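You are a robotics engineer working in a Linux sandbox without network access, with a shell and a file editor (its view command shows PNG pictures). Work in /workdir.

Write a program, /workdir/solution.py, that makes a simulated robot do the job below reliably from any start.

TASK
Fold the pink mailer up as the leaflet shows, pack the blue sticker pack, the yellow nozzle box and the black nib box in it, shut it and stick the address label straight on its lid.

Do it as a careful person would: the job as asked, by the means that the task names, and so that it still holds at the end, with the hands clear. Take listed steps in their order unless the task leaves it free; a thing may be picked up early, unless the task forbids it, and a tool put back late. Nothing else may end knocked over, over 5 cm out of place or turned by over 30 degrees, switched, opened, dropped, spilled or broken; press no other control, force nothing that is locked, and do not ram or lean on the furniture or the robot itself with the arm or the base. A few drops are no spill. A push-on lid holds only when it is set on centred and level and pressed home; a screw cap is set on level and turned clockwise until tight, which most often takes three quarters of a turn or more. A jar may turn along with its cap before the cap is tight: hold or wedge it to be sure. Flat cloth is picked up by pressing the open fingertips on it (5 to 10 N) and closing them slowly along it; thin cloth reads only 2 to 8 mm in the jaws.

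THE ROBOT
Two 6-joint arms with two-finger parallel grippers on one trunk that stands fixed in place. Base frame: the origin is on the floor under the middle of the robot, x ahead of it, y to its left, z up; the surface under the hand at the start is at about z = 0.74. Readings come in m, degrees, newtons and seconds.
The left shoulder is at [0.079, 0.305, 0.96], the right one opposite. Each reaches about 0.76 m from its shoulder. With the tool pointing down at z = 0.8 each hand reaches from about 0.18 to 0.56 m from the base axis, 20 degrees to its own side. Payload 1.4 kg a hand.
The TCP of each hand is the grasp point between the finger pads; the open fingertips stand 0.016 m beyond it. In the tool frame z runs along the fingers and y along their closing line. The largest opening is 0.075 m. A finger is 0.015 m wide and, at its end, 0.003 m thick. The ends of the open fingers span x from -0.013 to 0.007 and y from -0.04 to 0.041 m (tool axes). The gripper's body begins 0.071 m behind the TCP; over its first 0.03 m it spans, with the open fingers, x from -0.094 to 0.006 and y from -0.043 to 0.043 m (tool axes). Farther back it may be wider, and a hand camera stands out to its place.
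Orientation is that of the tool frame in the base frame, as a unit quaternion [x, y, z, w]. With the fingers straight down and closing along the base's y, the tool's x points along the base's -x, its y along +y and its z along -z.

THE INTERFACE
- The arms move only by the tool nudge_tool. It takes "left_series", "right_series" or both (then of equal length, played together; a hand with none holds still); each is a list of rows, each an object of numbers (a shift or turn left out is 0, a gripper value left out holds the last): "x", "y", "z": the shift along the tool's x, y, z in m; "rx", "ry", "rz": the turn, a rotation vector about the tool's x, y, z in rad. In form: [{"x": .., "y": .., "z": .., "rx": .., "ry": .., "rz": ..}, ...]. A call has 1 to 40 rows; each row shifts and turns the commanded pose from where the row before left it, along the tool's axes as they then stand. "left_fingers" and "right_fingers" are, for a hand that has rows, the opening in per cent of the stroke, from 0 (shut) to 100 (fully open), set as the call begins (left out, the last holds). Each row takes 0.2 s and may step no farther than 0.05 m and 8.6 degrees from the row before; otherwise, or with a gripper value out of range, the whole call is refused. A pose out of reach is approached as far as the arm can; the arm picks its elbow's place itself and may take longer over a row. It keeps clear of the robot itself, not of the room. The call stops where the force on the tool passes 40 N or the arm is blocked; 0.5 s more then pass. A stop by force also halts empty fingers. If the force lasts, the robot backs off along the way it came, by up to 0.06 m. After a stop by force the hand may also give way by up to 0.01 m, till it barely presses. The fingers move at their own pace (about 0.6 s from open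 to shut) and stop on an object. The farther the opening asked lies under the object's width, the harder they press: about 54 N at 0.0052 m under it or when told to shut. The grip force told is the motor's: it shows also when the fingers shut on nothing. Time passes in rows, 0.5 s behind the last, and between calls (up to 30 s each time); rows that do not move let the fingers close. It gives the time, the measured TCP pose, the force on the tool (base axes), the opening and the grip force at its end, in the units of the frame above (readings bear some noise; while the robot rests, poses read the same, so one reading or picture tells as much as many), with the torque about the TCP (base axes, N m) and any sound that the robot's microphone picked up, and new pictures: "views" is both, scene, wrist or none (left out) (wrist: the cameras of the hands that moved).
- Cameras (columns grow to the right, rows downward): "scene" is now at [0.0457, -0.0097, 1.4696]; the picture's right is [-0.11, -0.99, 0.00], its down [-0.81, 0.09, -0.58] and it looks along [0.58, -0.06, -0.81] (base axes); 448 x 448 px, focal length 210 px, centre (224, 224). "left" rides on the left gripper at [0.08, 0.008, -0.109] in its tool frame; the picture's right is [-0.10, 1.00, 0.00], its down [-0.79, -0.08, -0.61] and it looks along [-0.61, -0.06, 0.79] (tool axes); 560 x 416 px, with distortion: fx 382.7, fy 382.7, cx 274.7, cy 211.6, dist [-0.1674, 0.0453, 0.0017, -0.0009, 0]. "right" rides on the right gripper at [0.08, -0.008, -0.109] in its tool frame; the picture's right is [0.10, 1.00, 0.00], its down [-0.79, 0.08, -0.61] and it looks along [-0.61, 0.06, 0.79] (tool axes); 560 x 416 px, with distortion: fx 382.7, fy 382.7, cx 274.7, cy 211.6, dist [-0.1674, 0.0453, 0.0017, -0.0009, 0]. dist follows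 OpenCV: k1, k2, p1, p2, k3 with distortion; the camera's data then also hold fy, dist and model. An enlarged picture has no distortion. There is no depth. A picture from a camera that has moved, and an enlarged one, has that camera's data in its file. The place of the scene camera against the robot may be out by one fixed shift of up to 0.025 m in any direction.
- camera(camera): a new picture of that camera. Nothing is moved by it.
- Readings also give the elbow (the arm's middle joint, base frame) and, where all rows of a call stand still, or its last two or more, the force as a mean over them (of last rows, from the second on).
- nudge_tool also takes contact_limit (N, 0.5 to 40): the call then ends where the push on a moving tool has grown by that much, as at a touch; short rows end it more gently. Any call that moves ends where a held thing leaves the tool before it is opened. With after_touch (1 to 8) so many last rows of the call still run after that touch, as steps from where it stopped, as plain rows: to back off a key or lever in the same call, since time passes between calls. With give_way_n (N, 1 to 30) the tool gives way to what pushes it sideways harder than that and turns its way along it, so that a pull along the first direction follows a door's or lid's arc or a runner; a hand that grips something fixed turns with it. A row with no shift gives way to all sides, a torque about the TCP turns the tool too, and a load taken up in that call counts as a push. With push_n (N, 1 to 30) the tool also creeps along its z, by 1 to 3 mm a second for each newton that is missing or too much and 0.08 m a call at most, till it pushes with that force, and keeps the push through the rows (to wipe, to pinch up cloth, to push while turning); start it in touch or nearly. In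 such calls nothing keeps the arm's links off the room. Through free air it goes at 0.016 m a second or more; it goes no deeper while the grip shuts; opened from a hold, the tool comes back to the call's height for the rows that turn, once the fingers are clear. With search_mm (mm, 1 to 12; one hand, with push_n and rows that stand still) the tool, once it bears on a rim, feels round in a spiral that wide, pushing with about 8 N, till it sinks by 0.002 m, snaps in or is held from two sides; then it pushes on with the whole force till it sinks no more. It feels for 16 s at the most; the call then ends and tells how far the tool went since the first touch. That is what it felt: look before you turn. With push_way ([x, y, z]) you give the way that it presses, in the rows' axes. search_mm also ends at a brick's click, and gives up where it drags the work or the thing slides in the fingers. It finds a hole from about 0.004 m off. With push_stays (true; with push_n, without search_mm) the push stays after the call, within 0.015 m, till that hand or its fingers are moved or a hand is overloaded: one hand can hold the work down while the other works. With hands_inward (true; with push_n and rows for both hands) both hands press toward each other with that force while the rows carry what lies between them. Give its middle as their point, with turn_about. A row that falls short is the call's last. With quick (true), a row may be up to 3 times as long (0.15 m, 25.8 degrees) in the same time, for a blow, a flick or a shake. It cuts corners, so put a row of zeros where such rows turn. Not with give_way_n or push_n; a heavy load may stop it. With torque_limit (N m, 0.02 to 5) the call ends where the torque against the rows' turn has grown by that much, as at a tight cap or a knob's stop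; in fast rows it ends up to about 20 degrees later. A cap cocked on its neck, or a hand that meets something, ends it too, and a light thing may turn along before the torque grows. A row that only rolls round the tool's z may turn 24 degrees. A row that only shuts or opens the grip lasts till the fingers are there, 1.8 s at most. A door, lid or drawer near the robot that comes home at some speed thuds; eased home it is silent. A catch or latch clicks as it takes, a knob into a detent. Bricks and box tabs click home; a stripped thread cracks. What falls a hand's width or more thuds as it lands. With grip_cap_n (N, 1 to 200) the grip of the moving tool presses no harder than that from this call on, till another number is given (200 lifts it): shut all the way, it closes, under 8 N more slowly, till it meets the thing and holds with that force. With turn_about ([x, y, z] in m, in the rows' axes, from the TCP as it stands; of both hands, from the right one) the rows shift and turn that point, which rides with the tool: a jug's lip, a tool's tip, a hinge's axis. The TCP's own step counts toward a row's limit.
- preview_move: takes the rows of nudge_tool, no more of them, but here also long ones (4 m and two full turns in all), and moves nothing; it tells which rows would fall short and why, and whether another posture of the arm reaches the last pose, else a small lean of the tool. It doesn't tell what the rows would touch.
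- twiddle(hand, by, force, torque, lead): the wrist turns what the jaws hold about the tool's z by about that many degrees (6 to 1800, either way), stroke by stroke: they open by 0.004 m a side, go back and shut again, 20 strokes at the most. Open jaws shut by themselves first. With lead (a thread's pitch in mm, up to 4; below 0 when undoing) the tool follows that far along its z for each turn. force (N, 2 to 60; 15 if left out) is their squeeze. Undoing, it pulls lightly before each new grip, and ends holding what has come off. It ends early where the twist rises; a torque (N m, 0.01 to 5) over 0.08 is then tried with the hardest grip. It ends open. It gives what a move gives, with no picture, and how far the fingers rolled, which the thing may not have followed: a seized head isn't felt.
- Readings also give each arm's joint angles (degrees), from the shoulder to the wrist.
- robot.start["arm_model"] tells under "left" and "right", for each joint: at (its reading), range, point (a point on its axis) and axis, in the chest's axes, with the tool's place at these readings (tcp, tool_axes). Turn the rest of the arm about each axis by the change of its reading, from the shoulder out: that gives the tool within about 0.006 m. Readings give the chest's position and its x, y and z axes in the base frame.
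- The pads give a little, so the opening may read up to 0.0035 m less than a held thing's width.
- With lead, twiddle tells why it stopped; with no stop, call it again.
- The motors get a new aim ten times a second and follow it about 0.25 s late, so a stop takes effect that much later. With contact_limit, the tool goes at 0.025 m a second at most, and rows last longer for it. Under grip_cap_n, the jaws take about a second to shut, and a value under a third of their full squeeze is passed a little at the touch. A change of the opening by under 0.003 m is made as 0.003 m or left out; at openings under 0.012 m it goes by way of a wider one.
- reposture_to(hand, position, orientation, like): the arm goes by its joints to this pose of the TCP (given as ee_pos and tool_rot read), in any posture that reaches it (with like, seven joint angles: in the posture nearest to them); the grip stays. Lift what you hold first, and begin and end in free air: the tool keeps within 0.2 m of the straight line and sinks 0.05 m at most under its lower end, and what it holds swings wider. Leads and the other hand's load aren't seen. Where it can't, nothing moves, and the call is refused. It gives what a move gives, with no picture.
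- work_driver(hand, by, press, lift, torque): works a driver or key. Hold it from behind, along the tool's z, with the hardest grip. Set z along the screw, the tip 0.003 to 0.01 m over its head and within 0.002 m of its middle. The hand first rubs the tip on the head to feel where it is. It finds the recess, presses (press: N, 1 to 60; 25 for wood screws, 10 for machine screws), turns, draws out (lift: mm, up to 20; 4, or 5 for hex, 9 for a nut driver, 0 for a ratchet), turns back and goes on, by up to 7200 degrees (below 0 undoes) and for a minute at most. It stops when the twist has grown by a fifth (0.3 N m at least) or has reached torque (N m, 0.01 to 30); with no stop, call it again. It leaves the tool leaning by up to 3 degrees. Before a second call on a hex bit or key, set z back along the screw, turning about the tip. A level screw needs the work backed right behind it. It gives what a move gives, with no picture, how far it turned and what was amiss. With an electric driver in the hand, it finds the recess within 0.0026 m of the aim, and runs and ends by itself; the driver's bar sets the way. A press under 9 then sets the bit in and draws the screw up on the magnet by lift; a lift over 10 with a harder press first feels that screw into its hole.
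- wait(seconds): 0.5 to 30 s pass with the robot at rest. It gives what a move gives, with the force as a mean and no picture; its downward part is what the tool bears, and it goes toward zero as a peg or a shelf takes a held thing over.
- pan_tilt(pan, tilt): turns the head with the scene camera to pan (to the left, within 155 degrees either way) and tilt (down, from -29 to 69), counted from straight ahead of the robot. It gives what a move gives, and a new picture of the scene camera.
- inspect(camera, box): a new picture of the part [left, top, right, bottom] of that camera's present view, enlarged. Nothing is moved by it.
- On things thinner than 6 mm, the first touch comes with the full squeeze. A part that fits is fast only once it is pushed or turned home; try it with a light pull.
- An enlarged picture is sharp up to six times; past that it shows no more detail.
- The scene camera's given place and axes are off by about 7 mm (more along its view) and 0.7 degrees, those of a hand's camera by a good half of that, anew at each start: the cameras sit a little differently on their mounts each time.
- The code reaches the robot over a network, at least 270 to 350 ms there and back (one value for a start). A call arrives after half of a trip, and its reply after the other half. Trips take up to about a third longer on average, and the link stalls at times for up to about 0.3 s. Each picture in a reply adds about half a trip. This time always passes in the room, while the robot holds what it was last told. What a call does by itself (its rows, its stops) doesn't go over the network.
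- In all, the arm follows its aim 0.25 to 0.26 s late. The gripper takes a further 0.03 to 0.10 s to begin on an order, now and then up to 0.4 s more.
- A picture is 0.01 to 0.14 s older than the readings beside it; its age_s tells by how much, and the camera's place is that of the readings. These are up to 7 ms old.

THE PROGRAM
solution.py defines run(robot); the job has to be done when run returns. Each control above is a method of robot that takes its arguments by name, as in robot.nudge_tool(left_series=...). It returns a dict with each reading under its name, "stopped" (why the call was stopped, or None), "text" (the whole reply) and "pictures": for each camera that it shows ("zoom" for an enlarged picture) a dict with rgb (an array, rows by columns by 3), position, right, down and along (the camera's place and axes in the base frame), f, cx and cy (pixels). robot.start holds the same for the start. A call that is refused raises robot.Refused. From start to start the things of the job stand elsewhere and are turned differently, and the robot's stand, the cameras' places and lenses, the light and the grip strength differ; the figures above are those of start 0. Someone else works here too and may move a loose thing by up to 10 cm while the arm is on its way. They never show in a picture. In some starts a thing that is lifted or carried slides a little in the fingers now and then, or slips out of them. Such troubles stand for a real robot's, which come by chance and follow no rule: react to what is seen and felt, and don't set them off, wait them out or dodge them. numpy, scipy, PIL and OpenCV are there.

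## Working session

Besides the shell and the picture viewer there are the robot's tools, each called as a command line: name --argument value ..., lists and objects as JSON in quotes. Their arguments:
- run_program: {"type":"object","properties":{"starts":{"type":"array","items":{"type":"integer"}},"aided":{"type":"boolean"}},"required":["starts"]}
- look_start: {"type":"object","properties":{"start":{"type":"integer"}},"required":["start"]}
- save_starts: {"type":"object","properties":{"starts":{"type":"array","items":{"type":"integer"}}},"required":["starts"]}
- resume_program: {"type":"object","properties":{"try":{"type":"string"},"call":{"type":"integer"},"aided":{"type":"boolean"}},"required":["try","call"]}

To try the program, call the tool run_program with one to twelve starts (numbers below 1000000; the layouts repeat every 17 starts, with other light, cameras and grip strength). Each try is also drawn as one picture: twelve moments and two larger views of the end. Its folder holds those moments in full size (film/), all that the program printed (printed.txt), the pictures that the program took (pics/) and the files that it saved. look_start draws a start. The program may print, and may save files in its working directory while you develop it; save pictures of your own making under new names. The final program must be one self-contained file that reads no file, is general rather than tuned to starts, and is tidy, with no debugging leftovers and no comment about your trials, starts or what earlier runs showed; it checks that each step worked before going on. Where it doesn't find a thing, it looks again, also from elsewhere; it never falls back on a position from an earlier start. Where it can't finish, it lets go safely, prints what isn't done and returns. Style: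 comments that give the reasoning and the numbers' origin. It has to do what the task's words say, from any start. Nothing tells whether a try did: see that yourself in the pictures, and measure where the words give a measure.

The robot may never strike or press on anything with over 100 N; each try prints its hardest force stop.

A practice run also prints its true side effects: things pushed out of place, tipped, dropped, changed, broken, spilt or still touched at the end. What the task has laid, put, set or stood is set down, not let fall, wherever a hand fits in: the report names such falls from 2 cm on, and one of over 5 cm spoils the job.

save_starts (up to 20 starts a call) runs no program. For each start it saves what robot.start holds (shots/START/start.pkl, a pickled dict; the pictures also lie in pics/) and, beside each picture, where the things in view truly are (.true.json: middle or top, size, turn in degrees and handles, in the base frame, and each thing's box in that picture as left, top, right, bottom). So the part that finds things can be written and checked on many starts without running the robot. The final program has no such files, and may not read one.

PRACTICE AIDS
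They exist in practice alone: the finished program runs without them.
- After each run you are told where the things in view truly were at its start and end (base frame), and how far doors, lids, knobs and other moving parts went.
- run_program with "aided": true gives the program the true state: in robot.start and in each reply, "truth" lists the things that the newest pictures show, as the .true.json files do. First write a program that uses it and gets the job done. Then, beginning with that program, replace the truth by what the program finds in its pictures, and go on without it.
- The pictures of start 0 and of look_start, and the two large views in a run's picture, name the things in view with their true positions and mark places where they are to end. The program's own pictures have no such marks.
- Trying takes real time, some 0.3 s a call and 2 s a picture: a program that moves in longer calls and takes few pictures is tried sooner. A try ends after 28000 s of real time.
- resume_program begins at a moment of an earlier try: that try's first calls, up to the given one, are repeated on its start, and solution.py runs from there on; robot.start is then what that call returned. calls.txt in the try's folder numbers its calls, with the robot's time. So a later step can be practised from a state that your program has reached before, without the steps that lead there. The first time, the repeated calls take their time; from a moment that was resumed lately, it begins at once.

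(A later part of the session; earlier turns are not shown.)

```bash
cd /workdir && for r in 068_start21 067_start27 067_start35; do echo "## $r"; sed -n '/== raise the right/,/== lock/p' runs/$r/log.txt | grep -E '\](120|14|0|squeezed|eased|light|palm|open|held) |!!' | cut -c1-130; done; cat dev/tab.py
```

```text
## 068_start21
[158]held r(101,28,41.1)F(-2,3,8)g2  |1,1 y0 t0
[162]120 l(-82,20,57.8)F(2,-1,5)g44 r(102,28,41.0)F(-1,1,9)g2 Li=68 Lo=88 Lt=69 |1,1 y0 t0
[163]14 l(-105,22,44.2)F(-0,-1,2)g32 r(102,28,41.0)F(-1,1,8)g2 Li=74 |1,1 y0 t0
[164]0 l(-105,25,35.6)F(-1,-3,4)g24 r(102,28,41.0)F(-1,1,9)g2 Li=95 Lt=66 |1,1 y0 t0
[165]squeezed l(-104,26,34.4)F(-5,-2,7)g9 r(102,28,40.8)F(2,-2,10)g2 Li=113 Lo=90 |1,2 y-1 t0
[166]eased l(-102,24,33.0)F(3,0,-1)g15 r(102,28,40.8)F(1,-2,10)g2 Lt=63 |1,2 y-1 t0
  !! 167 stopped in row 3 (left hand): the held thing left the tool; the commanded pose is now the measured one
[169]light l(-105,27,30.6)F(-6,-8,15)g8 r(100,27,40.0)F(1,2,10)g2 Li=108 Lt=72 |-1,4 y-1 t0
  !! 170 stopped in row 6 (left hand): the force on the tool passed its limit at 43 N 
  !! 172 stopped in row 8 (left hand): the force on the tool passed its limit at 40 N 
[174]palm l(-99,-36,79.2)F(-1,-5,24)g9 r(104,28,40.2)F(1,4,5)g2 Rbe=88 |2,9 y-3 t0
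[175]open l(-100,-40,76.0)F(-1,-1,27)g14 r(104,27,40.1)F(0,3,6)g2 Li=110 Lt=69 |2,9 y-4 t0
[176]palm l(-99,-39,76.3)F(-3,-3,25)g10 r(104,27,40.1)F(1,4,6)g2 Ro=34 |2,9 y-4 t0
  !! 177 heard: click, click
[177]open l(-98,-39,76.4)F(-1,-2,25)g14 r(104,27,40.0)F(0,3,7)g2 Li=98 Lt=81 |2,9 y-4 t0
[186]120 r(81,20,49.8)F(-2,0,0)g44 l(-98,-36,78.5)F(-1,0,17)g9 Rfe=89 Ri=120 Ro=88 Rt=21 |1,10 y-3 t0
[187]14 r(108,20,37.4)F(1,-0,-1)g30 l(-97,-36,78.5)F(-1,-0,16)g9 Ri=129 Ro=89 |2,10 y-3 t0
[188]0 r(106,24,32.6)F(3,-4,5)g26 l(-98,-36,78.3)F(0,0,15)g9 Ri=135 Rt=24 |1,11 y-2 t0
[189]squeezed r(107,29,33.1)F(7,-2,8)g9 l(-98,-36,77.9)F(-1,-1,17)g9 Ri=122 Rt=57 |0,13 y-1 t1
[190]eased r(102,28,31.9)F(0,0,-0)g15 l(-98,-36,78.0)F(-0,-1,17)g9 Rt=49 |0,13 y-1 t0
  !! 191 stopped in row 3 (right hand): the held thing left the tool; the commanded pose is now the measured one
[193]light r(106,28,29.2)F(-1,-2,3)g8 l(-98,-35,78.8)F(2,2,13)g9 Rt=58 |0,15 y-1 t0
[194]palm r(101,-40,78.1)F(2,-10,30)g8 l(-99,-35,78.7)F(4,5,9)g9 Ri=120 |-1,14 y-1 t0
[195]open r(98,-40,76.9)F(3,-7,27)g15 l(-99,-35,78.6)F(3,3,11)g9 Ri=101 Rt=72 |-1,14 y-1 t0
[196]palm r(100,-39,77.7)F(1,-2,27)g9 l(-99,-35,79.0)F(1,2,11)g9 Ri=106 Rt=74 |-2,15 y0 t0
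  !! 197 heard: click, click
[197]open r(98,-39,78.1)F(-1,-4,25)g14 l(-99,-35,79.0)F(2,2,12)g9 Ri=96 Rt=84 |-2,15 y0 t0
## 067_start27
[158]held r(100,26,43.4)F(2,-3,11)g2  |-2,1 y1 t0
[162]120 l(-78,24,56.4)F(1,-1,6)g44 r(101,27,43.4)F(-0,-1,10)g2 Lfe=93 Li=69 Lt=63 |-2,1 y1 t0
[163]14 l(-105,25,40.8)F(-2,1,2)g31 r(101,27,43.4)F(0,-1,11)g2 Lfe=89 Li=86 Lo=89 Lt=61 |-1,1 y1 t0
[164]0 l(-104,29,34.2)F(-4,-3,6)g26 r(101,27,43.4)F(-1,-1,11)g2 Li=102 Lt=58 |-1,1 y1 t0
[165]squeezed l(-105,32,33.9)F(-9,-3,10)g9 r(101,27,43.4)F(0,-1,12)g2 Li=120 Lo=90 |-1,3 y-0 t0
[166]eased l(-101,29,30.9)F(3,2,1)g15 r(102,27,43.4)F(0,-0,11)g2 Li=117 Lt=55 |-0,2 y1 t0
[167]light l(-103,29,29.4)F(-1,-1,5)g9 r(102,27,43.4)F(0,-1,10)g2 Li=120 Lt=59 |-0,2 y1 t0
  !! 168 stopped in row 1 (left hand): the held thing left the tool; the commanded pose is now the measured one
[170]palm l(-99,-41,79.0)F(-2,-2,25)g9 r(102,27,42.3)F(1,-3,17)g2 Li=114 Lt=66 |0,3 y1 t0
[171]open l(-98,-40,78.8)F(-1,-2,24)g14 r(102,28,42.3)F(1,-3,16)g2 Li=103 Lt=71 |0,3 y1 t0
[172]palm l(-99,-39,79.2)F(-2,-2,26)g10 r(102,28,42.3)F(-0,-3,17)g2 Li=109 Lt=69 |0,3 y1 t0
[173]open l(-98,-39,78.6)F(-1,-3,27)g14 r(102,28,42.3)F(-0,-4,16)g2  |0,3 y1 t0
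[174]palm l(-98,-39,78.8)F(-5,-3,26)g10 r(103,28,42.2)F(-1,-4,16)g2 Lfe=91 |0,3 y1 t0
[175]open l(-98,-39,78.4)F(-1,-2,26)g14 r(103,28,42.2)F(0,-4,17)g2  |0,3 y1 t0
[177]squeezed l(-104,23,29.7)F(-6,-1,3)g9 r(102,28,42.2)F(1,-5,17)g2 Li=113 Lt=67 Rbe=92 |0,3 y1 t1
[178]eased l(-101,22,28.7)F(3,2,-2)g15 r(103,28,42.2)F(1,-3,16)g2 Lt=62 |0,3 y1 t0
[179]light l(-103,24,27.0)F(-2,-2,1)g9 r(103,28,42.2)F(-0,-3,17)g2 Li=117 |0,4 y1 t0
[180]palm l(-101,-42,78.4)F(-2,-5,26)g9 r(103,28,42.0)F(-0,-1,14)g2 Li=108 Lt=72 |0,4 y1 t0
  !! 181 heard: click, click
[181]open l(-98,-42,78.5)F(-1,-6,25)g14 r(103,28,42.0)F(1,-2,14)g2 Li=99 Lt=81 |0,4 y1 t0
[190]120 r(82,20,51.9)F(-2,3,-0)g44 l(-98,-42,79.4)F(-2,-1,13)g9 Rbe=89 Rfe=89 Ri=108 Ro=86 |0,5 y1 t0
[191]14 r(108,22,39.5)F(1,1,-1)g30 l(-98,-41,79.4)F(-1,-2,13)g9 Ri=120 Ro=88 Rt=27 |0,5 y1 t0
[192]0 r(106,26,31.1)F(0,-0,3)g25 l(-98,-41,79.4)F(0,-1,14)g9 Ri=133 Ro=90 |0,5 y1 t0
[193]squeezed r(107,27,32.4)F(8,-4,7)g9 l(-98,-42,79.3)F(-2,-1,14)g9 Ri=123 Rt=57 |0,5 y1 t1
[194]eased r(103,27,31.3)F(-1,2,-1)g15 l(-98,-42,79.4)F(-1,-1,14)g9 Rt=48 |0,5 y1 t0
[195]light r(106,28,29.7)F(1,-3,3)g10 l(-98,-41,79.3)F(-1,-2,14)g9 Rt=56 |0,5 y1 t0
[196]palm r(101,-39,78.0)F(0,-4,24)g9 l(-98,-41,79.3)F(-0,-1,14)g9 Ri=103 Rt=77 |0,5 y1 t0
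  !! 197 heard: click, click
[197]open r(100,-39,76.9)F(0,-7,25)g14 l(-98,-41,79.2)F(-0,-1,13)g9 Ri=95 Rt=85 |0,5 y1 t0
## 067_start35
[149]held r(102,30,41.4)F(-1,-1,13)g2  |0,2 y-0 t0
[153]120 l(-80,23,57.5)F(-0,1,2)g44 r(101,30,41.2)F(-0,-1,13)g2 Lfe=89 Li=73 Lo=88 Lt=66 |0,2 y-0 t0
[154]14 l(-105,24,43.2)F(-1,-1,-1)g30 r(101,30,41.2)F(-1,-2,12)g2 Li=82 Lt=64 |0,2 y-0 t0
[155]0 l(-104,28,34.9)F(-3,-2,2)g25 r(101,30,41.2)F(0,-3,13)g2 Li=100 Lt=61 |0,2 y-0 t0
[156]squeezed l(-104,31,34.2)F(-6,-3,9)g9 r(102,30,40.8)F(0,-3,12)g2 Li=118 Lo=90 |1,4 y-0 t0
[157]eased l(-100,30,33.0)F(2,1,-1)g15 r(103,30,40.9)F(1,-2,12)g2 Li=116 Lt=57 |1,4 y-0 t0
[158]light l(-102,30,32.0)F(1,-0,4)g9 r(103,30,40.9)F(1,-1,11)g2 Li=120 Lt=60 |1,4 y-0 t0
[159]palm l(-99,-37,80.2)F(1,-4,25)g9 r(103,31,40.8)F(0,-1,11)g2 Li=116 Lt=64 |1,4 y-0 t0
[160]open l(-97,-37,80.2)F(2,-6,24)g14 r(103,31,40.7)F(1,0,11)g2 Li=105 Lt=70 |1,4 y-0 t0
[161]palm l(-98,-37,79.9)F(-3,-6,25)g9 r(103,31,40.7)F(0,-0,10)g2 Li=110 |1,4 y-0 t0
[162]open l(-97,-37,80.0)F(2,-5,22)g14 r(103,31,40.7)F(-0,-0,11)g2  |1,4 y-0 t0
[163]palm l(-98,-37,80.5)F(-1,-1,20)g9 r(103,31,40.8)F(-1,-1,11)g2 Li=112 Lt=68 |1,4 y-0 t0
[164]open l(-97,-37,80.4)F(2,-1,16)g14 r(103,31,40.8)F(-1,-1,11)g2 Li=105 Lt=70 |1,4 y-0 t0
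[166]squeezed l(-103,25,31.6)F(-5,-3,4)g9 r(102,31,40.8)F(0,-2,11)g2 Li=110 Rbe=91 |2,4 y-0 t1
[167]eased l(-101,26,31.5)F(1,-0,-1)g15 r(103,31,40.8)F(-0,-1,10)g2 Lt=64 |2,4 y-0 t1
[168]light l(-102,26,28.9)F(3,3,-1)g9 r(102,31,40.8)F(0,-0,11)g2 Lt=68 |1,4 y-0 t0
  !! 169 heard: click, click
[169]palm l(-99,-41,78.7)F(1,-8,27)g9 r(103,31,40.9)F(0,-1,10)g2 Li=100 Lt=80 |1,4 y-0 t0
[170]open l(-97,-41,79.1)F(-0,-6,23)g14 r(103,31,40.9)F(-0,0,11)g2 Li=96 Lt=83 |1,4 y-0 t0
[177]120 r(80,22,55.9)F(-1,-1,3)g44 l(-98,-38,79.4)F(-2,-5,16)g9 Rfe=91 Ri=45 Ro=87 Rt=83 |1,5 y-1 t0
[178]14 r(107,24,42.1)F(2,-3,4)g32 l(-98,-38,79.4)F(-1,-5,15)g9 Rfe=90 Ri=41 Ro=89 Rt=98 |1,5 y-1 t0
[179]0 r(106,28,33.1)F(2,-2,3)g26 l(-98,-38,79.5)F(-1,-5,16)g9 Ri=61 |1,5 y-0 t0
[180]squeezed r(106,33,35.5)F(8,-5,10)g9 l(-100,-38,79.1)F(-0,0,16)g9 Ri=112 Rt=68 |-1,9 y1 t0
[181]eased r(103,30,32.4)F(-2,2,-0)g14 l(-100,-38,79.5)F(-0,-1,14)g9 Ri=102 Rt=72 |-1,7 y-0 t0
  !! 182 stopped in row 3 (right hand): the held thing left the tool; the commanded pose is now the measured one
[184]light r(104,26,26.9)F(0,-1,0)g9 l(-99,-39,78.9)F(-2,-1,23)g9 Ri=111 Rt=69 |0,7 y-0 t0
  !! 185 heard: click, click
[185]palm r(100,-40,76.7)F(0,-4,26)g9 l(-99,-39,78.8)F(-1,0,22)g9 Ri=90 Rt=90 |0,7 y-0 t0
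[186]open r(99,-40,75.9)F(1,-5,27)g14 l(-99,-39,78.8)F(-1,1,22)g9  |0,7 y-0 t0
import pickle,sys,glob,numpy as np
s=lambda a:np.sin(np.radians(a)); c=lambda a:np.cos(np.radians(a))
for run in sys.argv[1:]:
    d=glob.glob('/workdir/runs/'+run+'*')[0]; print(d)
    last={}
    for cl in pickle.load(open(d+'/calls.pkl','rb')):
        r=cl['r']; T={t['name'][12:]:t['now'] for t in r.get('truth',[]) if 'now' in t}
        for sd in ('left','right'):
            if sd+'_series' not in cl['k']: continue
            try: o,t,i=[T[sd+' '+k] for k in ('outer wall','wall top','inner wall')]
            except KeyError: continue
            if o+t+i<245 or last.get(sd,0)>2: continue
            if 'click' in r['text'] or last.get(sd): last[sd]=last.get(sd,0)+1
            u=103+71.3*c(o)+6.7*c(o+t)+71*c(o+t+i); z=1.5+71.3*s(o)+6.7*s(o+t)+71*s(o+t+i)
            print(cl['n'],sd[0],'o%.1f t%.1f i%.1f  tab u%.1f z%.1f'%(o,t,i,u,z),'ask',round(cl['k'].get(sd+'_fingers',-1)*.75),'cap',cl['k'].get('grip_cap_n',''),'gap %.1f'%(1000*r[sd+'_finger_gap']),'G',r[sd+'_gripper_force'],'Fz',r[sd+'_force'][2],'CLICK'*('click' in r['text']), 'STOP'*bool(r['stopped']))
```

```bash
cd /workdir && python3 dev/tab.py 068_start23 068_start21 067_start27 067_start35 | cut -c1-100
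```

```text
/workdir/runs/068_start23
191 l o89.0 t71.2 i90.9  tab u74.9 z7.9 ask 26 cap 20 gap 25.3 G 1.2 Fz 3.0  
192 l o90.4 t67.5 i112.4  tab u96.7 z4.3 ask 0 cap 200 gap 8.7 G 57.5 Fz 6.7  
193 l o89.7 t65.9 i108.9  tab u90.5 z4.9 ask 15 cap  gap 14.8 G 0.6 Fz -2.0  
194 l o90.0 t66.8 i113.2  tab u96.8 z4.4 ask 9 cap  gap 8.7 G 58.0 Fz 1.2  STOP
196 l o90.0 t67.3 i112.7  tab u96.8 z4.4 ask 9 cap  gap 8.5 G 57.5 Fz 3.5  
197 l o90.0 t68.1 i111.9  tab u96.8 z4.3 ask -1 cap  gap 8.5 G 56.8 Fz 24.1  
198 l o90.1 t69.6 i108.7  tab u94.6 z4.2 ask 14 cap  gap 13.9 G 0.4 Fz 23.5  
199 l o90.3 t70.0 i110.1  tab u96.8 z4.1 ask 8 cap  gap 9.1 G 23.1 Fz 22.1  
200 l o89.8 t69.9 i108.4  tab u94.6 z4.2 ask 14 cap  gap 14.0 G 0.1 Fz 22.6  
201 l o90.3 t69.9 i110.2  tab u96.8 z4.1 ask 6 cap  gap 9.0 G 36.7 Fz 22.7  
202 l o89.8 t69.8 i108.7  tab u94.9 z4.2 ask 14 cap  gap 13.9 G 0.0 Fz 22.3  
203 l o89.5 t67.3 i105.4  tab u87.8 z5.1 ask 18 cap  gap 17.9 G 0.3 Fz 1.3  
204 l o90.3 t68.5 i111.5  tab u96.8 z4.2 ask 0 cap 200 gap 8.5 G 57.8 Fz 4.5  
205 l o89.7 t65.0 i109.4  tab u90.0 z5.0 ask 15 cap  gap 14.7 G 0.4 Fz 0.0  
206 l o90.1 t66.6 i113.4  tab u96.8 z4.5 ask 9 cap  gap 8.5 G 58.2 Fz -0.6  
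207 l o90.1 t67.2 i112.8  tab u96.8 z4.4 ask -1 cap  gap 8.5 G 58.0 Fz 25.8  
208 l o89.8 t72.8 i100.0  tab u87.7 z4.4 ask 14 cap  gap 15.3 G 17.9 Fz 26.0  
209 l o90.0 t69.3 i110.7  tab u96.7 z4.2 ask 8 cap  gap 8.5 G 46.8 Fz 6.9  STOP
211 l o90.0 t69.2 i110.9  tab u96.9 z4.2 ask 8 cap  gap 8.5 G 46.4 Fz 21.9  
212 l o89.8 t70.1 i107.7  tab u94.0 z4.2 ask 14 cap  gap 13.6 G 0.2 Fz 22.6  
213 l o90.1 t70.0 i110.0  tab u96.7 z4.1 ask 6 cap  gap 8.8 G 29.4 Fz 22.6  
214 l o90.2 t69.3 i109.1  tab u94.7 z4.2 ask 14 cap  gap 13.9 G 0.2 Fz 23.6  
215 l o89.7 t68.5 i106.9  tab u91.1 z4.5 ask 18 cap  gap 18.1 G 1.0 Fz 0.0  
216 l o90.3 t70.3 i109.8  tab u96.8 z4.0 ask 0 cap 200 gap 8.5 G 57.7 Fz 3.2  
217 l o89.8 t66.4 i109.4  tab u91.7 z4.7 ask 15 cap  gap 14.7 G 0.5 Fz -1.4  
218 l o90.1 t66.9 i113.1  tab u96.8 z4.4 ask 9 cap  gap 9.0 G 28.3 Fz -0.4  STOP
219 l o90.1 t66.1 i113.8  tab u96.7 z4.5 ask 9 cap  gap 9.2 G 5.9 Fz -0.1  
220 l o90.0 t72.4 i107.7  tab u96.7 z3.8 ask -1 cap  gap 9.4 G 6.8 Fz 24.5  
221 l o90.0 t69.8 i105.8  tab u91.3 z4.3 ask 14 cap  gap 12.7 G 7.4 Fz 25.3  
222 l o90.4 t68.8 i109.8  tab u95.0 z4.2 ask 8 cap  gap 9.9 G 25.4 Fz 25.0  
223 l o89.6 t71.2 i104.0  tab u90.7 z4.3 ask 14 cap  gap 14.0 G 0.1 Fz 23.9  
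224 l o90.2 t70.1 i110.0  tab u96.8 z4.1 ask 6 cap  gap 9.0 G 28.1 Fz 24.0  
225 l o89.7 t70.7 i104.4  tab u90.6 z4.3 ask 14 cap  gap 14.0 G 1.1 Fz 24.3  
226 l o89.4 t69.4 i102.8  tab u87.1 z5.0 ask 18 cap  gap 18.1 G 0.8 Fz -1.1  
227 l o90.3 t68.3 i111.7  tab u96.8 z4.2 ask 0 cap 200 gap 8.5 G 58.0 Fz 2.7  
228 l o89.8 t65.4 i109.6  tab u90.7 z4.9 ask 15 cap  gap 14.6 G 0.3 Fz -2.8  
229 l o90.0 t65.9 i112.9  tab u95.4 z4.6 ask 9 cap  gap 10.5 G 11.2 Fz 0.1  
230 l o90.2 t70.6 i109.5  tab u96.8 z4.0 ask -1 cap  gap 8.5 G 57.3 Fz 25.7  
231 l o90.2 t70.4 i103.8  tab u89.5 z4.4 ask 14 cap  gap 14.3 G 4.0 Fz 25.2  
232 l o90.4 t68.8 i110.1  tab u95.4 z4.2 ask 8 cap  gap 9.7 G 29.0 Fz 23.3  
233 l o89.6 t70.8 i104.5  tab u90.9 z4.3 ask 14 cap  gap 14.1 G 0.5 Fz 24.1  
234 l o90.0 t70.4 i109.7  tab u96.8 z4.0 ask 6 cap  gap 9.0 G 31.6 Fz 24.8  
235 l o89.9 t69.6 i109.3  tab u95.4 z4.2 ask 14 cap  gap 13.9 G 0.6 Fz 23.9  
236 l o89.6 t68.8 i104.7  tab u88.7 z4.8 ask 18 cap  gap 18.1 G 0.7 Fz -0.3  
/workdir/runs/068_start21
164 l o89.0 t66.0 i95.4  tab u74.4 z8.7 ask 26 cap 20 gap 24.1 G 1.3 Fz 3.9  
165 l o90.3 t67.1 i112.8  tab u96.7 z4.4 ask 0 cap 200 gap 8.7 G 54.7 Fz 6.7  
166 l o89.8 t63.1 i111.7  tab u90.6 z5.2 ask 15 cap  gap 14.6 G 0.8 Fz -1.4  
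167 l o89.9 t71.4 i108.8  tab u96.9 z3.9 ask 9 cap  gap 8.7 G 55.3 Fz 1.0  STOP
169 l o90.0 t71.6 i108.5  tab u96.8 z3.9 ask 9 cap  gap 8.4 G 54.9 Fz 14.6  
170 l o90.3 t71.6 i108.5  tab u96.8 z3.9 ask -1 cap  gap 8.4 G 55.2 Fz 11.4  STOP
172 l o90.3 t71.0 i109.1  tab u96.8 z3.9 ask -1 cap  gap 8.4 G 55.1 Fz 11.7  STOP
174 l o90.2 t70.6 i109.5  tab u96.8 z4.0 ask -1 cap  gap 8.7 G 55.2 Fz 24.4  
175 l o90.3 t69.0 i109.9  tab u95.4 z4.2 ask 14 cap  gap 13.7 G 1.0 Fz 27.1  
176 l o90.3 t68.7 i110.3  tab u95.5 z4.2 ask 8 cap  gap 9.8 G 27.6 Fz 25.2  
177 l o90.0 t81.1 i98.3  tab u95.6 z2.8 ask 14 cap  gap 14.0 G 0.0 Fz 24.9 CLICK 
178 l o90.1 t89.4 i91.0  tab u96.8 z1.9 ask 5 cap 20 gap 9.2 G 27.1 Fz 16.2  
188 r o90.4 t23.7 i134.9  tab u74.3 z12.6 ask 26 cap 20 gap 26.0 G 3.2 Fz 4.8  
189 r o90.4 t57.2 i122.3  tab u96.7 z5.4 ask 0 cap 200 gap 9.0 G 55.0 Fz 8.3  
190 r o90.3 t48.9 i123.4  tab u88.4 z6.8 ask 15 cap  gap 15.1 G 0.9 Fz -0.4  
191 r o90.4 t57.1 i122.4  tab u96.7 z5.4 ask 9 cap  gap 8.1 G 50.5 Fz -0.3  STOP
192 l o89.6 t90.2 i90.2  tab u96.8 z1.8 ask -1 cap  gap 9.0 G 25.8 Fz 14.1  
193 r o90.4 t57.9 i121.7  tab u96.8 z5.3 ask 9 cap  gap 8.1 G 50.5 Fz 2.8  
194 r o90.4 t59.2 i120.4  tab u96.7 z5.2 ask -1 cap  gap 8.1 G 50.5 Fz 29.7  
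195 r o90.3 t71.7 i101.1  tab u87.7 z4.4 ask 14 cap  gap 15.4 G 11.7 Fz 27.1  
196 r o89.9 t73.7 i106.5  tab u96.8 z3.7 ask 8 cap  gap 9.0 G 18.1 Fz 26.8  
197 r o89.7 t84.0 i96.3  tab u96.7 z2.5 ask 14 cap  gap 14.0 G 0.0 Fz 25.0 CLICK 
198 r o90.3 t85.4 i95.0  tab u96.8 z2.3 ask 5 cap 20 gap 9.0 G 16.9 Fz 18.5  
199 r o90.3 t85.4 i95.0  tab u96.8 z2.3 ask -1 cap  gap 9.0 G 17.0 Fz 3.4  
/workdir/runs/067_start27
164 l o89.2 t57.8 i102.5  tab u73.5 z9.9 ask 26 cap 20 gap 25.8 G 3.5 Fz 6.4  
165 l o90.4 t59.1 i120.5  tab u96.7 z5.2 ask 0 cap 200 gap 9.0 G 56.2 Fz 10.3  
166 l o90.0 t55.3 i117.2  tab u88.2 z6.2 ask 15 cap  gap 15.2 G 0.3 Fz 0.9  
167 l o90.4 t59.3 i119.9  tab u96.2 z5.2 ask 9 cap  gap 9.2 G 4.6 Fz 5.2  
168 l o90.3 t60.5 i119.1  tab u96.7 z5.1 ask -1 cap  gap 9.0 G 3.6 Fz 0.1  STOP
170 l o90.1 t65.9 i114.0  tab u96.8 z4.5 ask -1 cap  gap 9.2 G 3.9 Fz 25.1  
171 l o89.6 t71.3 i103.2  tab u89.9 z4.4 ask 14 cap  gap 14.4 G 1.0 Fz 24.4  
172 l o90.2 t69.0 i109.2  tab u94.5 z4.2 ask 8 cap  gap 10.0 G 19.2 Fz 26.3  
173 l o89.8 t69.9 i108.4  tab u94.6 z4.2 ask 14 cap  gap 14.0 G 0.0 Fz 26.6  
174 l o90.4 t68.8 i109.7  tab u94.9 z4.2 ask 6 cap  gap 9.8 G 31.4 Fz 26.2  
175 l o89.8 t69.8 i108.9  tab u95.1 z4.2 ask 14 cap  gap 13.8 G 0.1 Fz 26.4  
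176 l o89.7 t65.2 i108.1  tab u88.7 z5.2 ask 18 cap  gap 17.8 G 0.4 Fz -1.9  
177 l o90.3 t67.1 i112.9  tab u96.8 z4.4 ask 0 cap 200 gap 8.6 G 55.9 Fz 3.2  
178 l o89.8 t62.5 i111.9  tab u90.1 z5.3 ask 15 cap  gap 14.6 G 0.5 Fz -1.7  
179 l o90.2 t63.0 i116.7  tab u96.6 z4.8 ask 9 cap  gap 8.6 G 27.7 Fz 0.7  
180 l o90.0 t71.8 i108.3  tab u96.8 z3.9 ask -1 cap  gap 9.4 G 4.7 Fz 26.1  
181 l o89.7 t81.2 i99.1  tab u96.8 z2.9 ask 14 cap  gap 14.4 G 0.1 Fz 25.3 CLICK 
182 l o90.3 t89.3 i91.1  tab u96.8 z1.9 ask 5 cap 20 gap 8.8 G 36.3 Fz 14.1  
192 r o90.3 t26.3 i133.4  tab u75.3 z12.1 ask 26 cap 20 gap 24.8 G 1.6 Fz 2.9  
193 r o90.4 t56.7 i122.8  tab u96.8 z5.4 ask 0 cap 200 gap 9.0 G 56.4 Fz 7.1  
194 r o90.3 t48.2 i123.4  tab u87.6 z6.9 ask 15 cap  gap 15.2 G 0.9 Fz -0.7  
195 r o90.4 t56.1 i121.9  tab u94.9 z5.5 ask 9 cap  gap 10.0 G 7.1 Fz 2.7  
196 r o89.8 t77.4 i102.8  tab u96.7 z3.3 ask -1 cap  gap 9.4 G 4.9 Fz 24.3  
197 r o89.6 t84.6 i95.0  tab u95.8 z2.5 ask 14 cap  gap 14.2 G 0.1 Fz 25.1 CLICK 
198 r o90.2 t88.8 i91.6  tab u96.8 z1.9 ask 5 cap 20 gap 9.0 G 21.0 Fz 14.3  
199 l o89.6 t89.8 i90.6  tab u96.8 z1.9 ask -1 cap  gap 8.8 G 35.5 Fz 3.2  
199 r o90.1 t88.8 i91.6  tab u96.8 z1.9 ask -1 cap  gap 9.0 G 21.3 Fz 7.5  
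/workdir/runs/067_start35
155 l o89.1 t60.7 i100.2  tab u74.0 z9.4 ask 26 cap 20 gap 25.4 G 2.0 Fz 2.0  
156 l o90.4 t61.7 i118.0  tab u96.7 z4.9 ask 0 cap 200 gap 9.0 G 59.4 Fz 8.8  
157 l o89.9 t56.9 i115.7  tab u88.3 z6.1 ask 15 cap  gap 14.8 G 1.4 Fz -1.4  
158 l o90.3 t59.8 i119.6  tab u96.4 z5.1 ask 9 cap  gap 9.0 G 5.9 Fz 4.4  
159 l o90.2 t64.3 i115.5  tab u96.7 z4.7 ask -1 cap  gap 9.0 G 5.6 Fz 25.1  
160 l o89.6 t69.6 i105.1  tab u90.2 z4.5 ask 14 cap  gap 14.0 G 0.1 Fz 24.1  
161 l o90.3 t68.8 i110.2  tab u95.5 z4.2 ask 8 cap  gap 9.4 G 32.4 Fz 25.0  
162 l o89.9 t69.5 i109.5  tab u95.5 z4.2 ask 14 cap  gap 14.0 G 0.2 Fz 22.5  
163 l o90.2 t68.0 i112.0  tab u96.8 z4.3 ask 6 cap  gap 8.6 G 31.3 Fz 20.0  
164 l o89.6 t70.1 i105.1  tab u90.8 z4.4 ask 14 cap  gap 13.7 G 0.0 Fz 15.8  
165 l o89.7 t66.0 i107.9  tab u89.4 z5.0 ask 18 cap  gap 17.5 G 0.5 Fz -2.6  
166 l o90.3 t69.7 i110.4  tab u96.8 z4.1 ask 0 cap 200 gap 8.6 G 60.6 Fz 3.9  
167 l o89.8 t63.7 i110.8  tab u90.2 z5.1 ask 15 cap  gap 14.8 G 0.9 Fz -0.6  
168 l o90.0 t68.2 i111.7  tab u96.7 z4.3 ask 9 cap  gap 9.0 G 20.0 Fz -0.7  
169 l o89.7 t80.2 i100.1  tab u96.8 z3.0 ask -1 cap  gap 9.4 G 0.6 Fz 26.7 CLICK 
170 l o89.6 t83.3 i96.1  tab u95.6 z2.6 ask 14 cap  gap 14.4 G 0.1 Fz 22.7  
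171 l o90.0 t89.7 i90.7  tab u96.8 z1.8 ask 5 cap 20 gap 9.0 G 16.0 Fz 16.9  
179 r o89.4 t98.3 i61.0  tab u71.3 z5.7 ask 26 cap 20 gap 25.7 G 1.2 Fz 3.3  
180 r o90.4 t68.1 i111.8  tab u96.6 z4.3 ask 0 cap 200 gap 9.0 G 59.9 Fz 10.1  
181 r o89.5 t71.8 i102.3  tab u89.4 z4.4 ask 15 cap  gap 13.7 G 4.4 Fz -0.4  
182 r o90.0 t70.2 i109.8  tab u96.7 z4.1 ask 9 cap  gap 9.0 G 26.0 Fz 0.7  STOP
184 r o90.0 t69.3 i110.7  tab u96.7 z4.2 ask 9 cap  gap 9.0 G 17.3 Fz 0.4  
185 r o89.6 t90.2 i90.1  tab u96.7 z1.8 ask -1 cap  gap 9.4 G 5.7 Fz 26.4 CLICK 
186 r o89.6 t90.1 i89.3  tab u95.6 z1.8 ask 14 cap  gap 14.4 G 0.2 Fz 27.2  
187 r o89.9 t90.8 i89.6  tab u96.8 z1.7 ask 5 cap 20 gap 9.0 G 17.2 Fz 15.6  
```

```bash
cd /workdir && ls && wc -l src/*
```

```text
__pycache__
b.sh
dev
final.py
geo.py
last.sh
mk.sh
mont.py
pics
res.py
runs
shots
solution.py
src
start0
state
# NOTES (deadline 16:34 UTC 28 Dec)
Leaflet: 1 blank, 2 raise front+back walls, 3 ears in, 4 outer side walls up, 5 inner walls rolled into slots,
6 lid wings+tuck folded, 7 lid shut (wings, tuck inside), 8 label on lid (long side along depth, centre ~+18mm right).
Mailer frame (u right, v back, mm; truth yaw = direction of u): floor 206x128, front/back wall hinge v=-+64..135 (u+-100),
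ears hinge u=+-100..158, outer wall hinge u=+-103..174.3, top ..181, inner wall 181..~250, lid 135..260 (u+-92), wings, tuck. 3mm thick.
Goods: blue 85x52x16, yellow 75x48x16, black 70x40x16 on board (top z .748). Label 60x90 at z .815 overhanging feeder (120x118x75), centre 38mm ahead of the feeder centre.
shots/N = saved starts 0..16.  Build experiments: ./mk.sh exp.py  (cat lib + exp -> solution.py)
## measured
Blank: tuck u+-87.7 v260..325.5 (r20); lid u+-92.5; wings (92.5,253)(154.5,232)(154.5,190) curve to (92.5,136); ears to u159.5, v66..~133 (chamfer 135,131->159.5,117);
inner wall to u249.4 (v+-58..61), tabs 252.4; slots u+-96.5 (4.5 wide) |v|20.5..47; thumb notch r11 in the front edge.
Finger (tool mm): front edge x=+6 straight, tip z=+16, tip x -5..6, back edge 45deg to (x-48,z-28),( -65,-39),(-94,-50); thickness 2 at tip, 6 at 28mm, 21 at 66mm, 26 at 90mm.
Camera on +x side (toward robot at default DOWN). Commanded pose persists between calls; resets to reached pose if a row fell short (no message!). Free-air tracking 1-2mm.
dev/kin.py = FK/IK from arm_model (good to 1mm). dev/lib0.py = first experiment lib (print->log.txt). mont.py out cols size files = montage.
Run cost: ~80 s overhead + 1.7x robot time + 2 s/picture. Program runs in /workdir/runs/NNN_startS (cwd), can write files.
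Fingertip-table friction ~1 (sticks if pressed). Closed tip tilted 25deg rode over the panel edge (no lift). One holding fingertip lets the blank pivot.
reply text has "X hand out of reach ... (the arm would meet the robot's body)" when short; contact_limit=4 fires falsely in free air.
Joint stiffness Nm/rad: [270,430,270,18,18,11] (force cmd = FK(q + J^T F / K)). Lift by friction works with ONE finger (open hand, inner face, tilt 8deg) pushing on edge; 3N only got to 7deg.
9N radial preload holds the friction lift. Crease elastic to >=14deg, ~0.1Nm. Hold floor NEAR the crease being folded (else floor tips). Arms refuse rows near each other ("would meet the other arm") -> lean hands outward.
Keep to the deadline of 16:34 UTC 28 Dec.
    5 src/0_doc.txt
  305 src/a_motion.py
   55 src/b_mailer.py
  431 src/c_eyes.py
   52 src/d_hands.py
  155 src/e_seeing.py
  332 src/f_fold.py
   99 src/g_pack.py
  126 src/h_lid.py
  107 src/i_label.py
   64 src/j_job.py
   14 src/z_run.py
 1745 total
```

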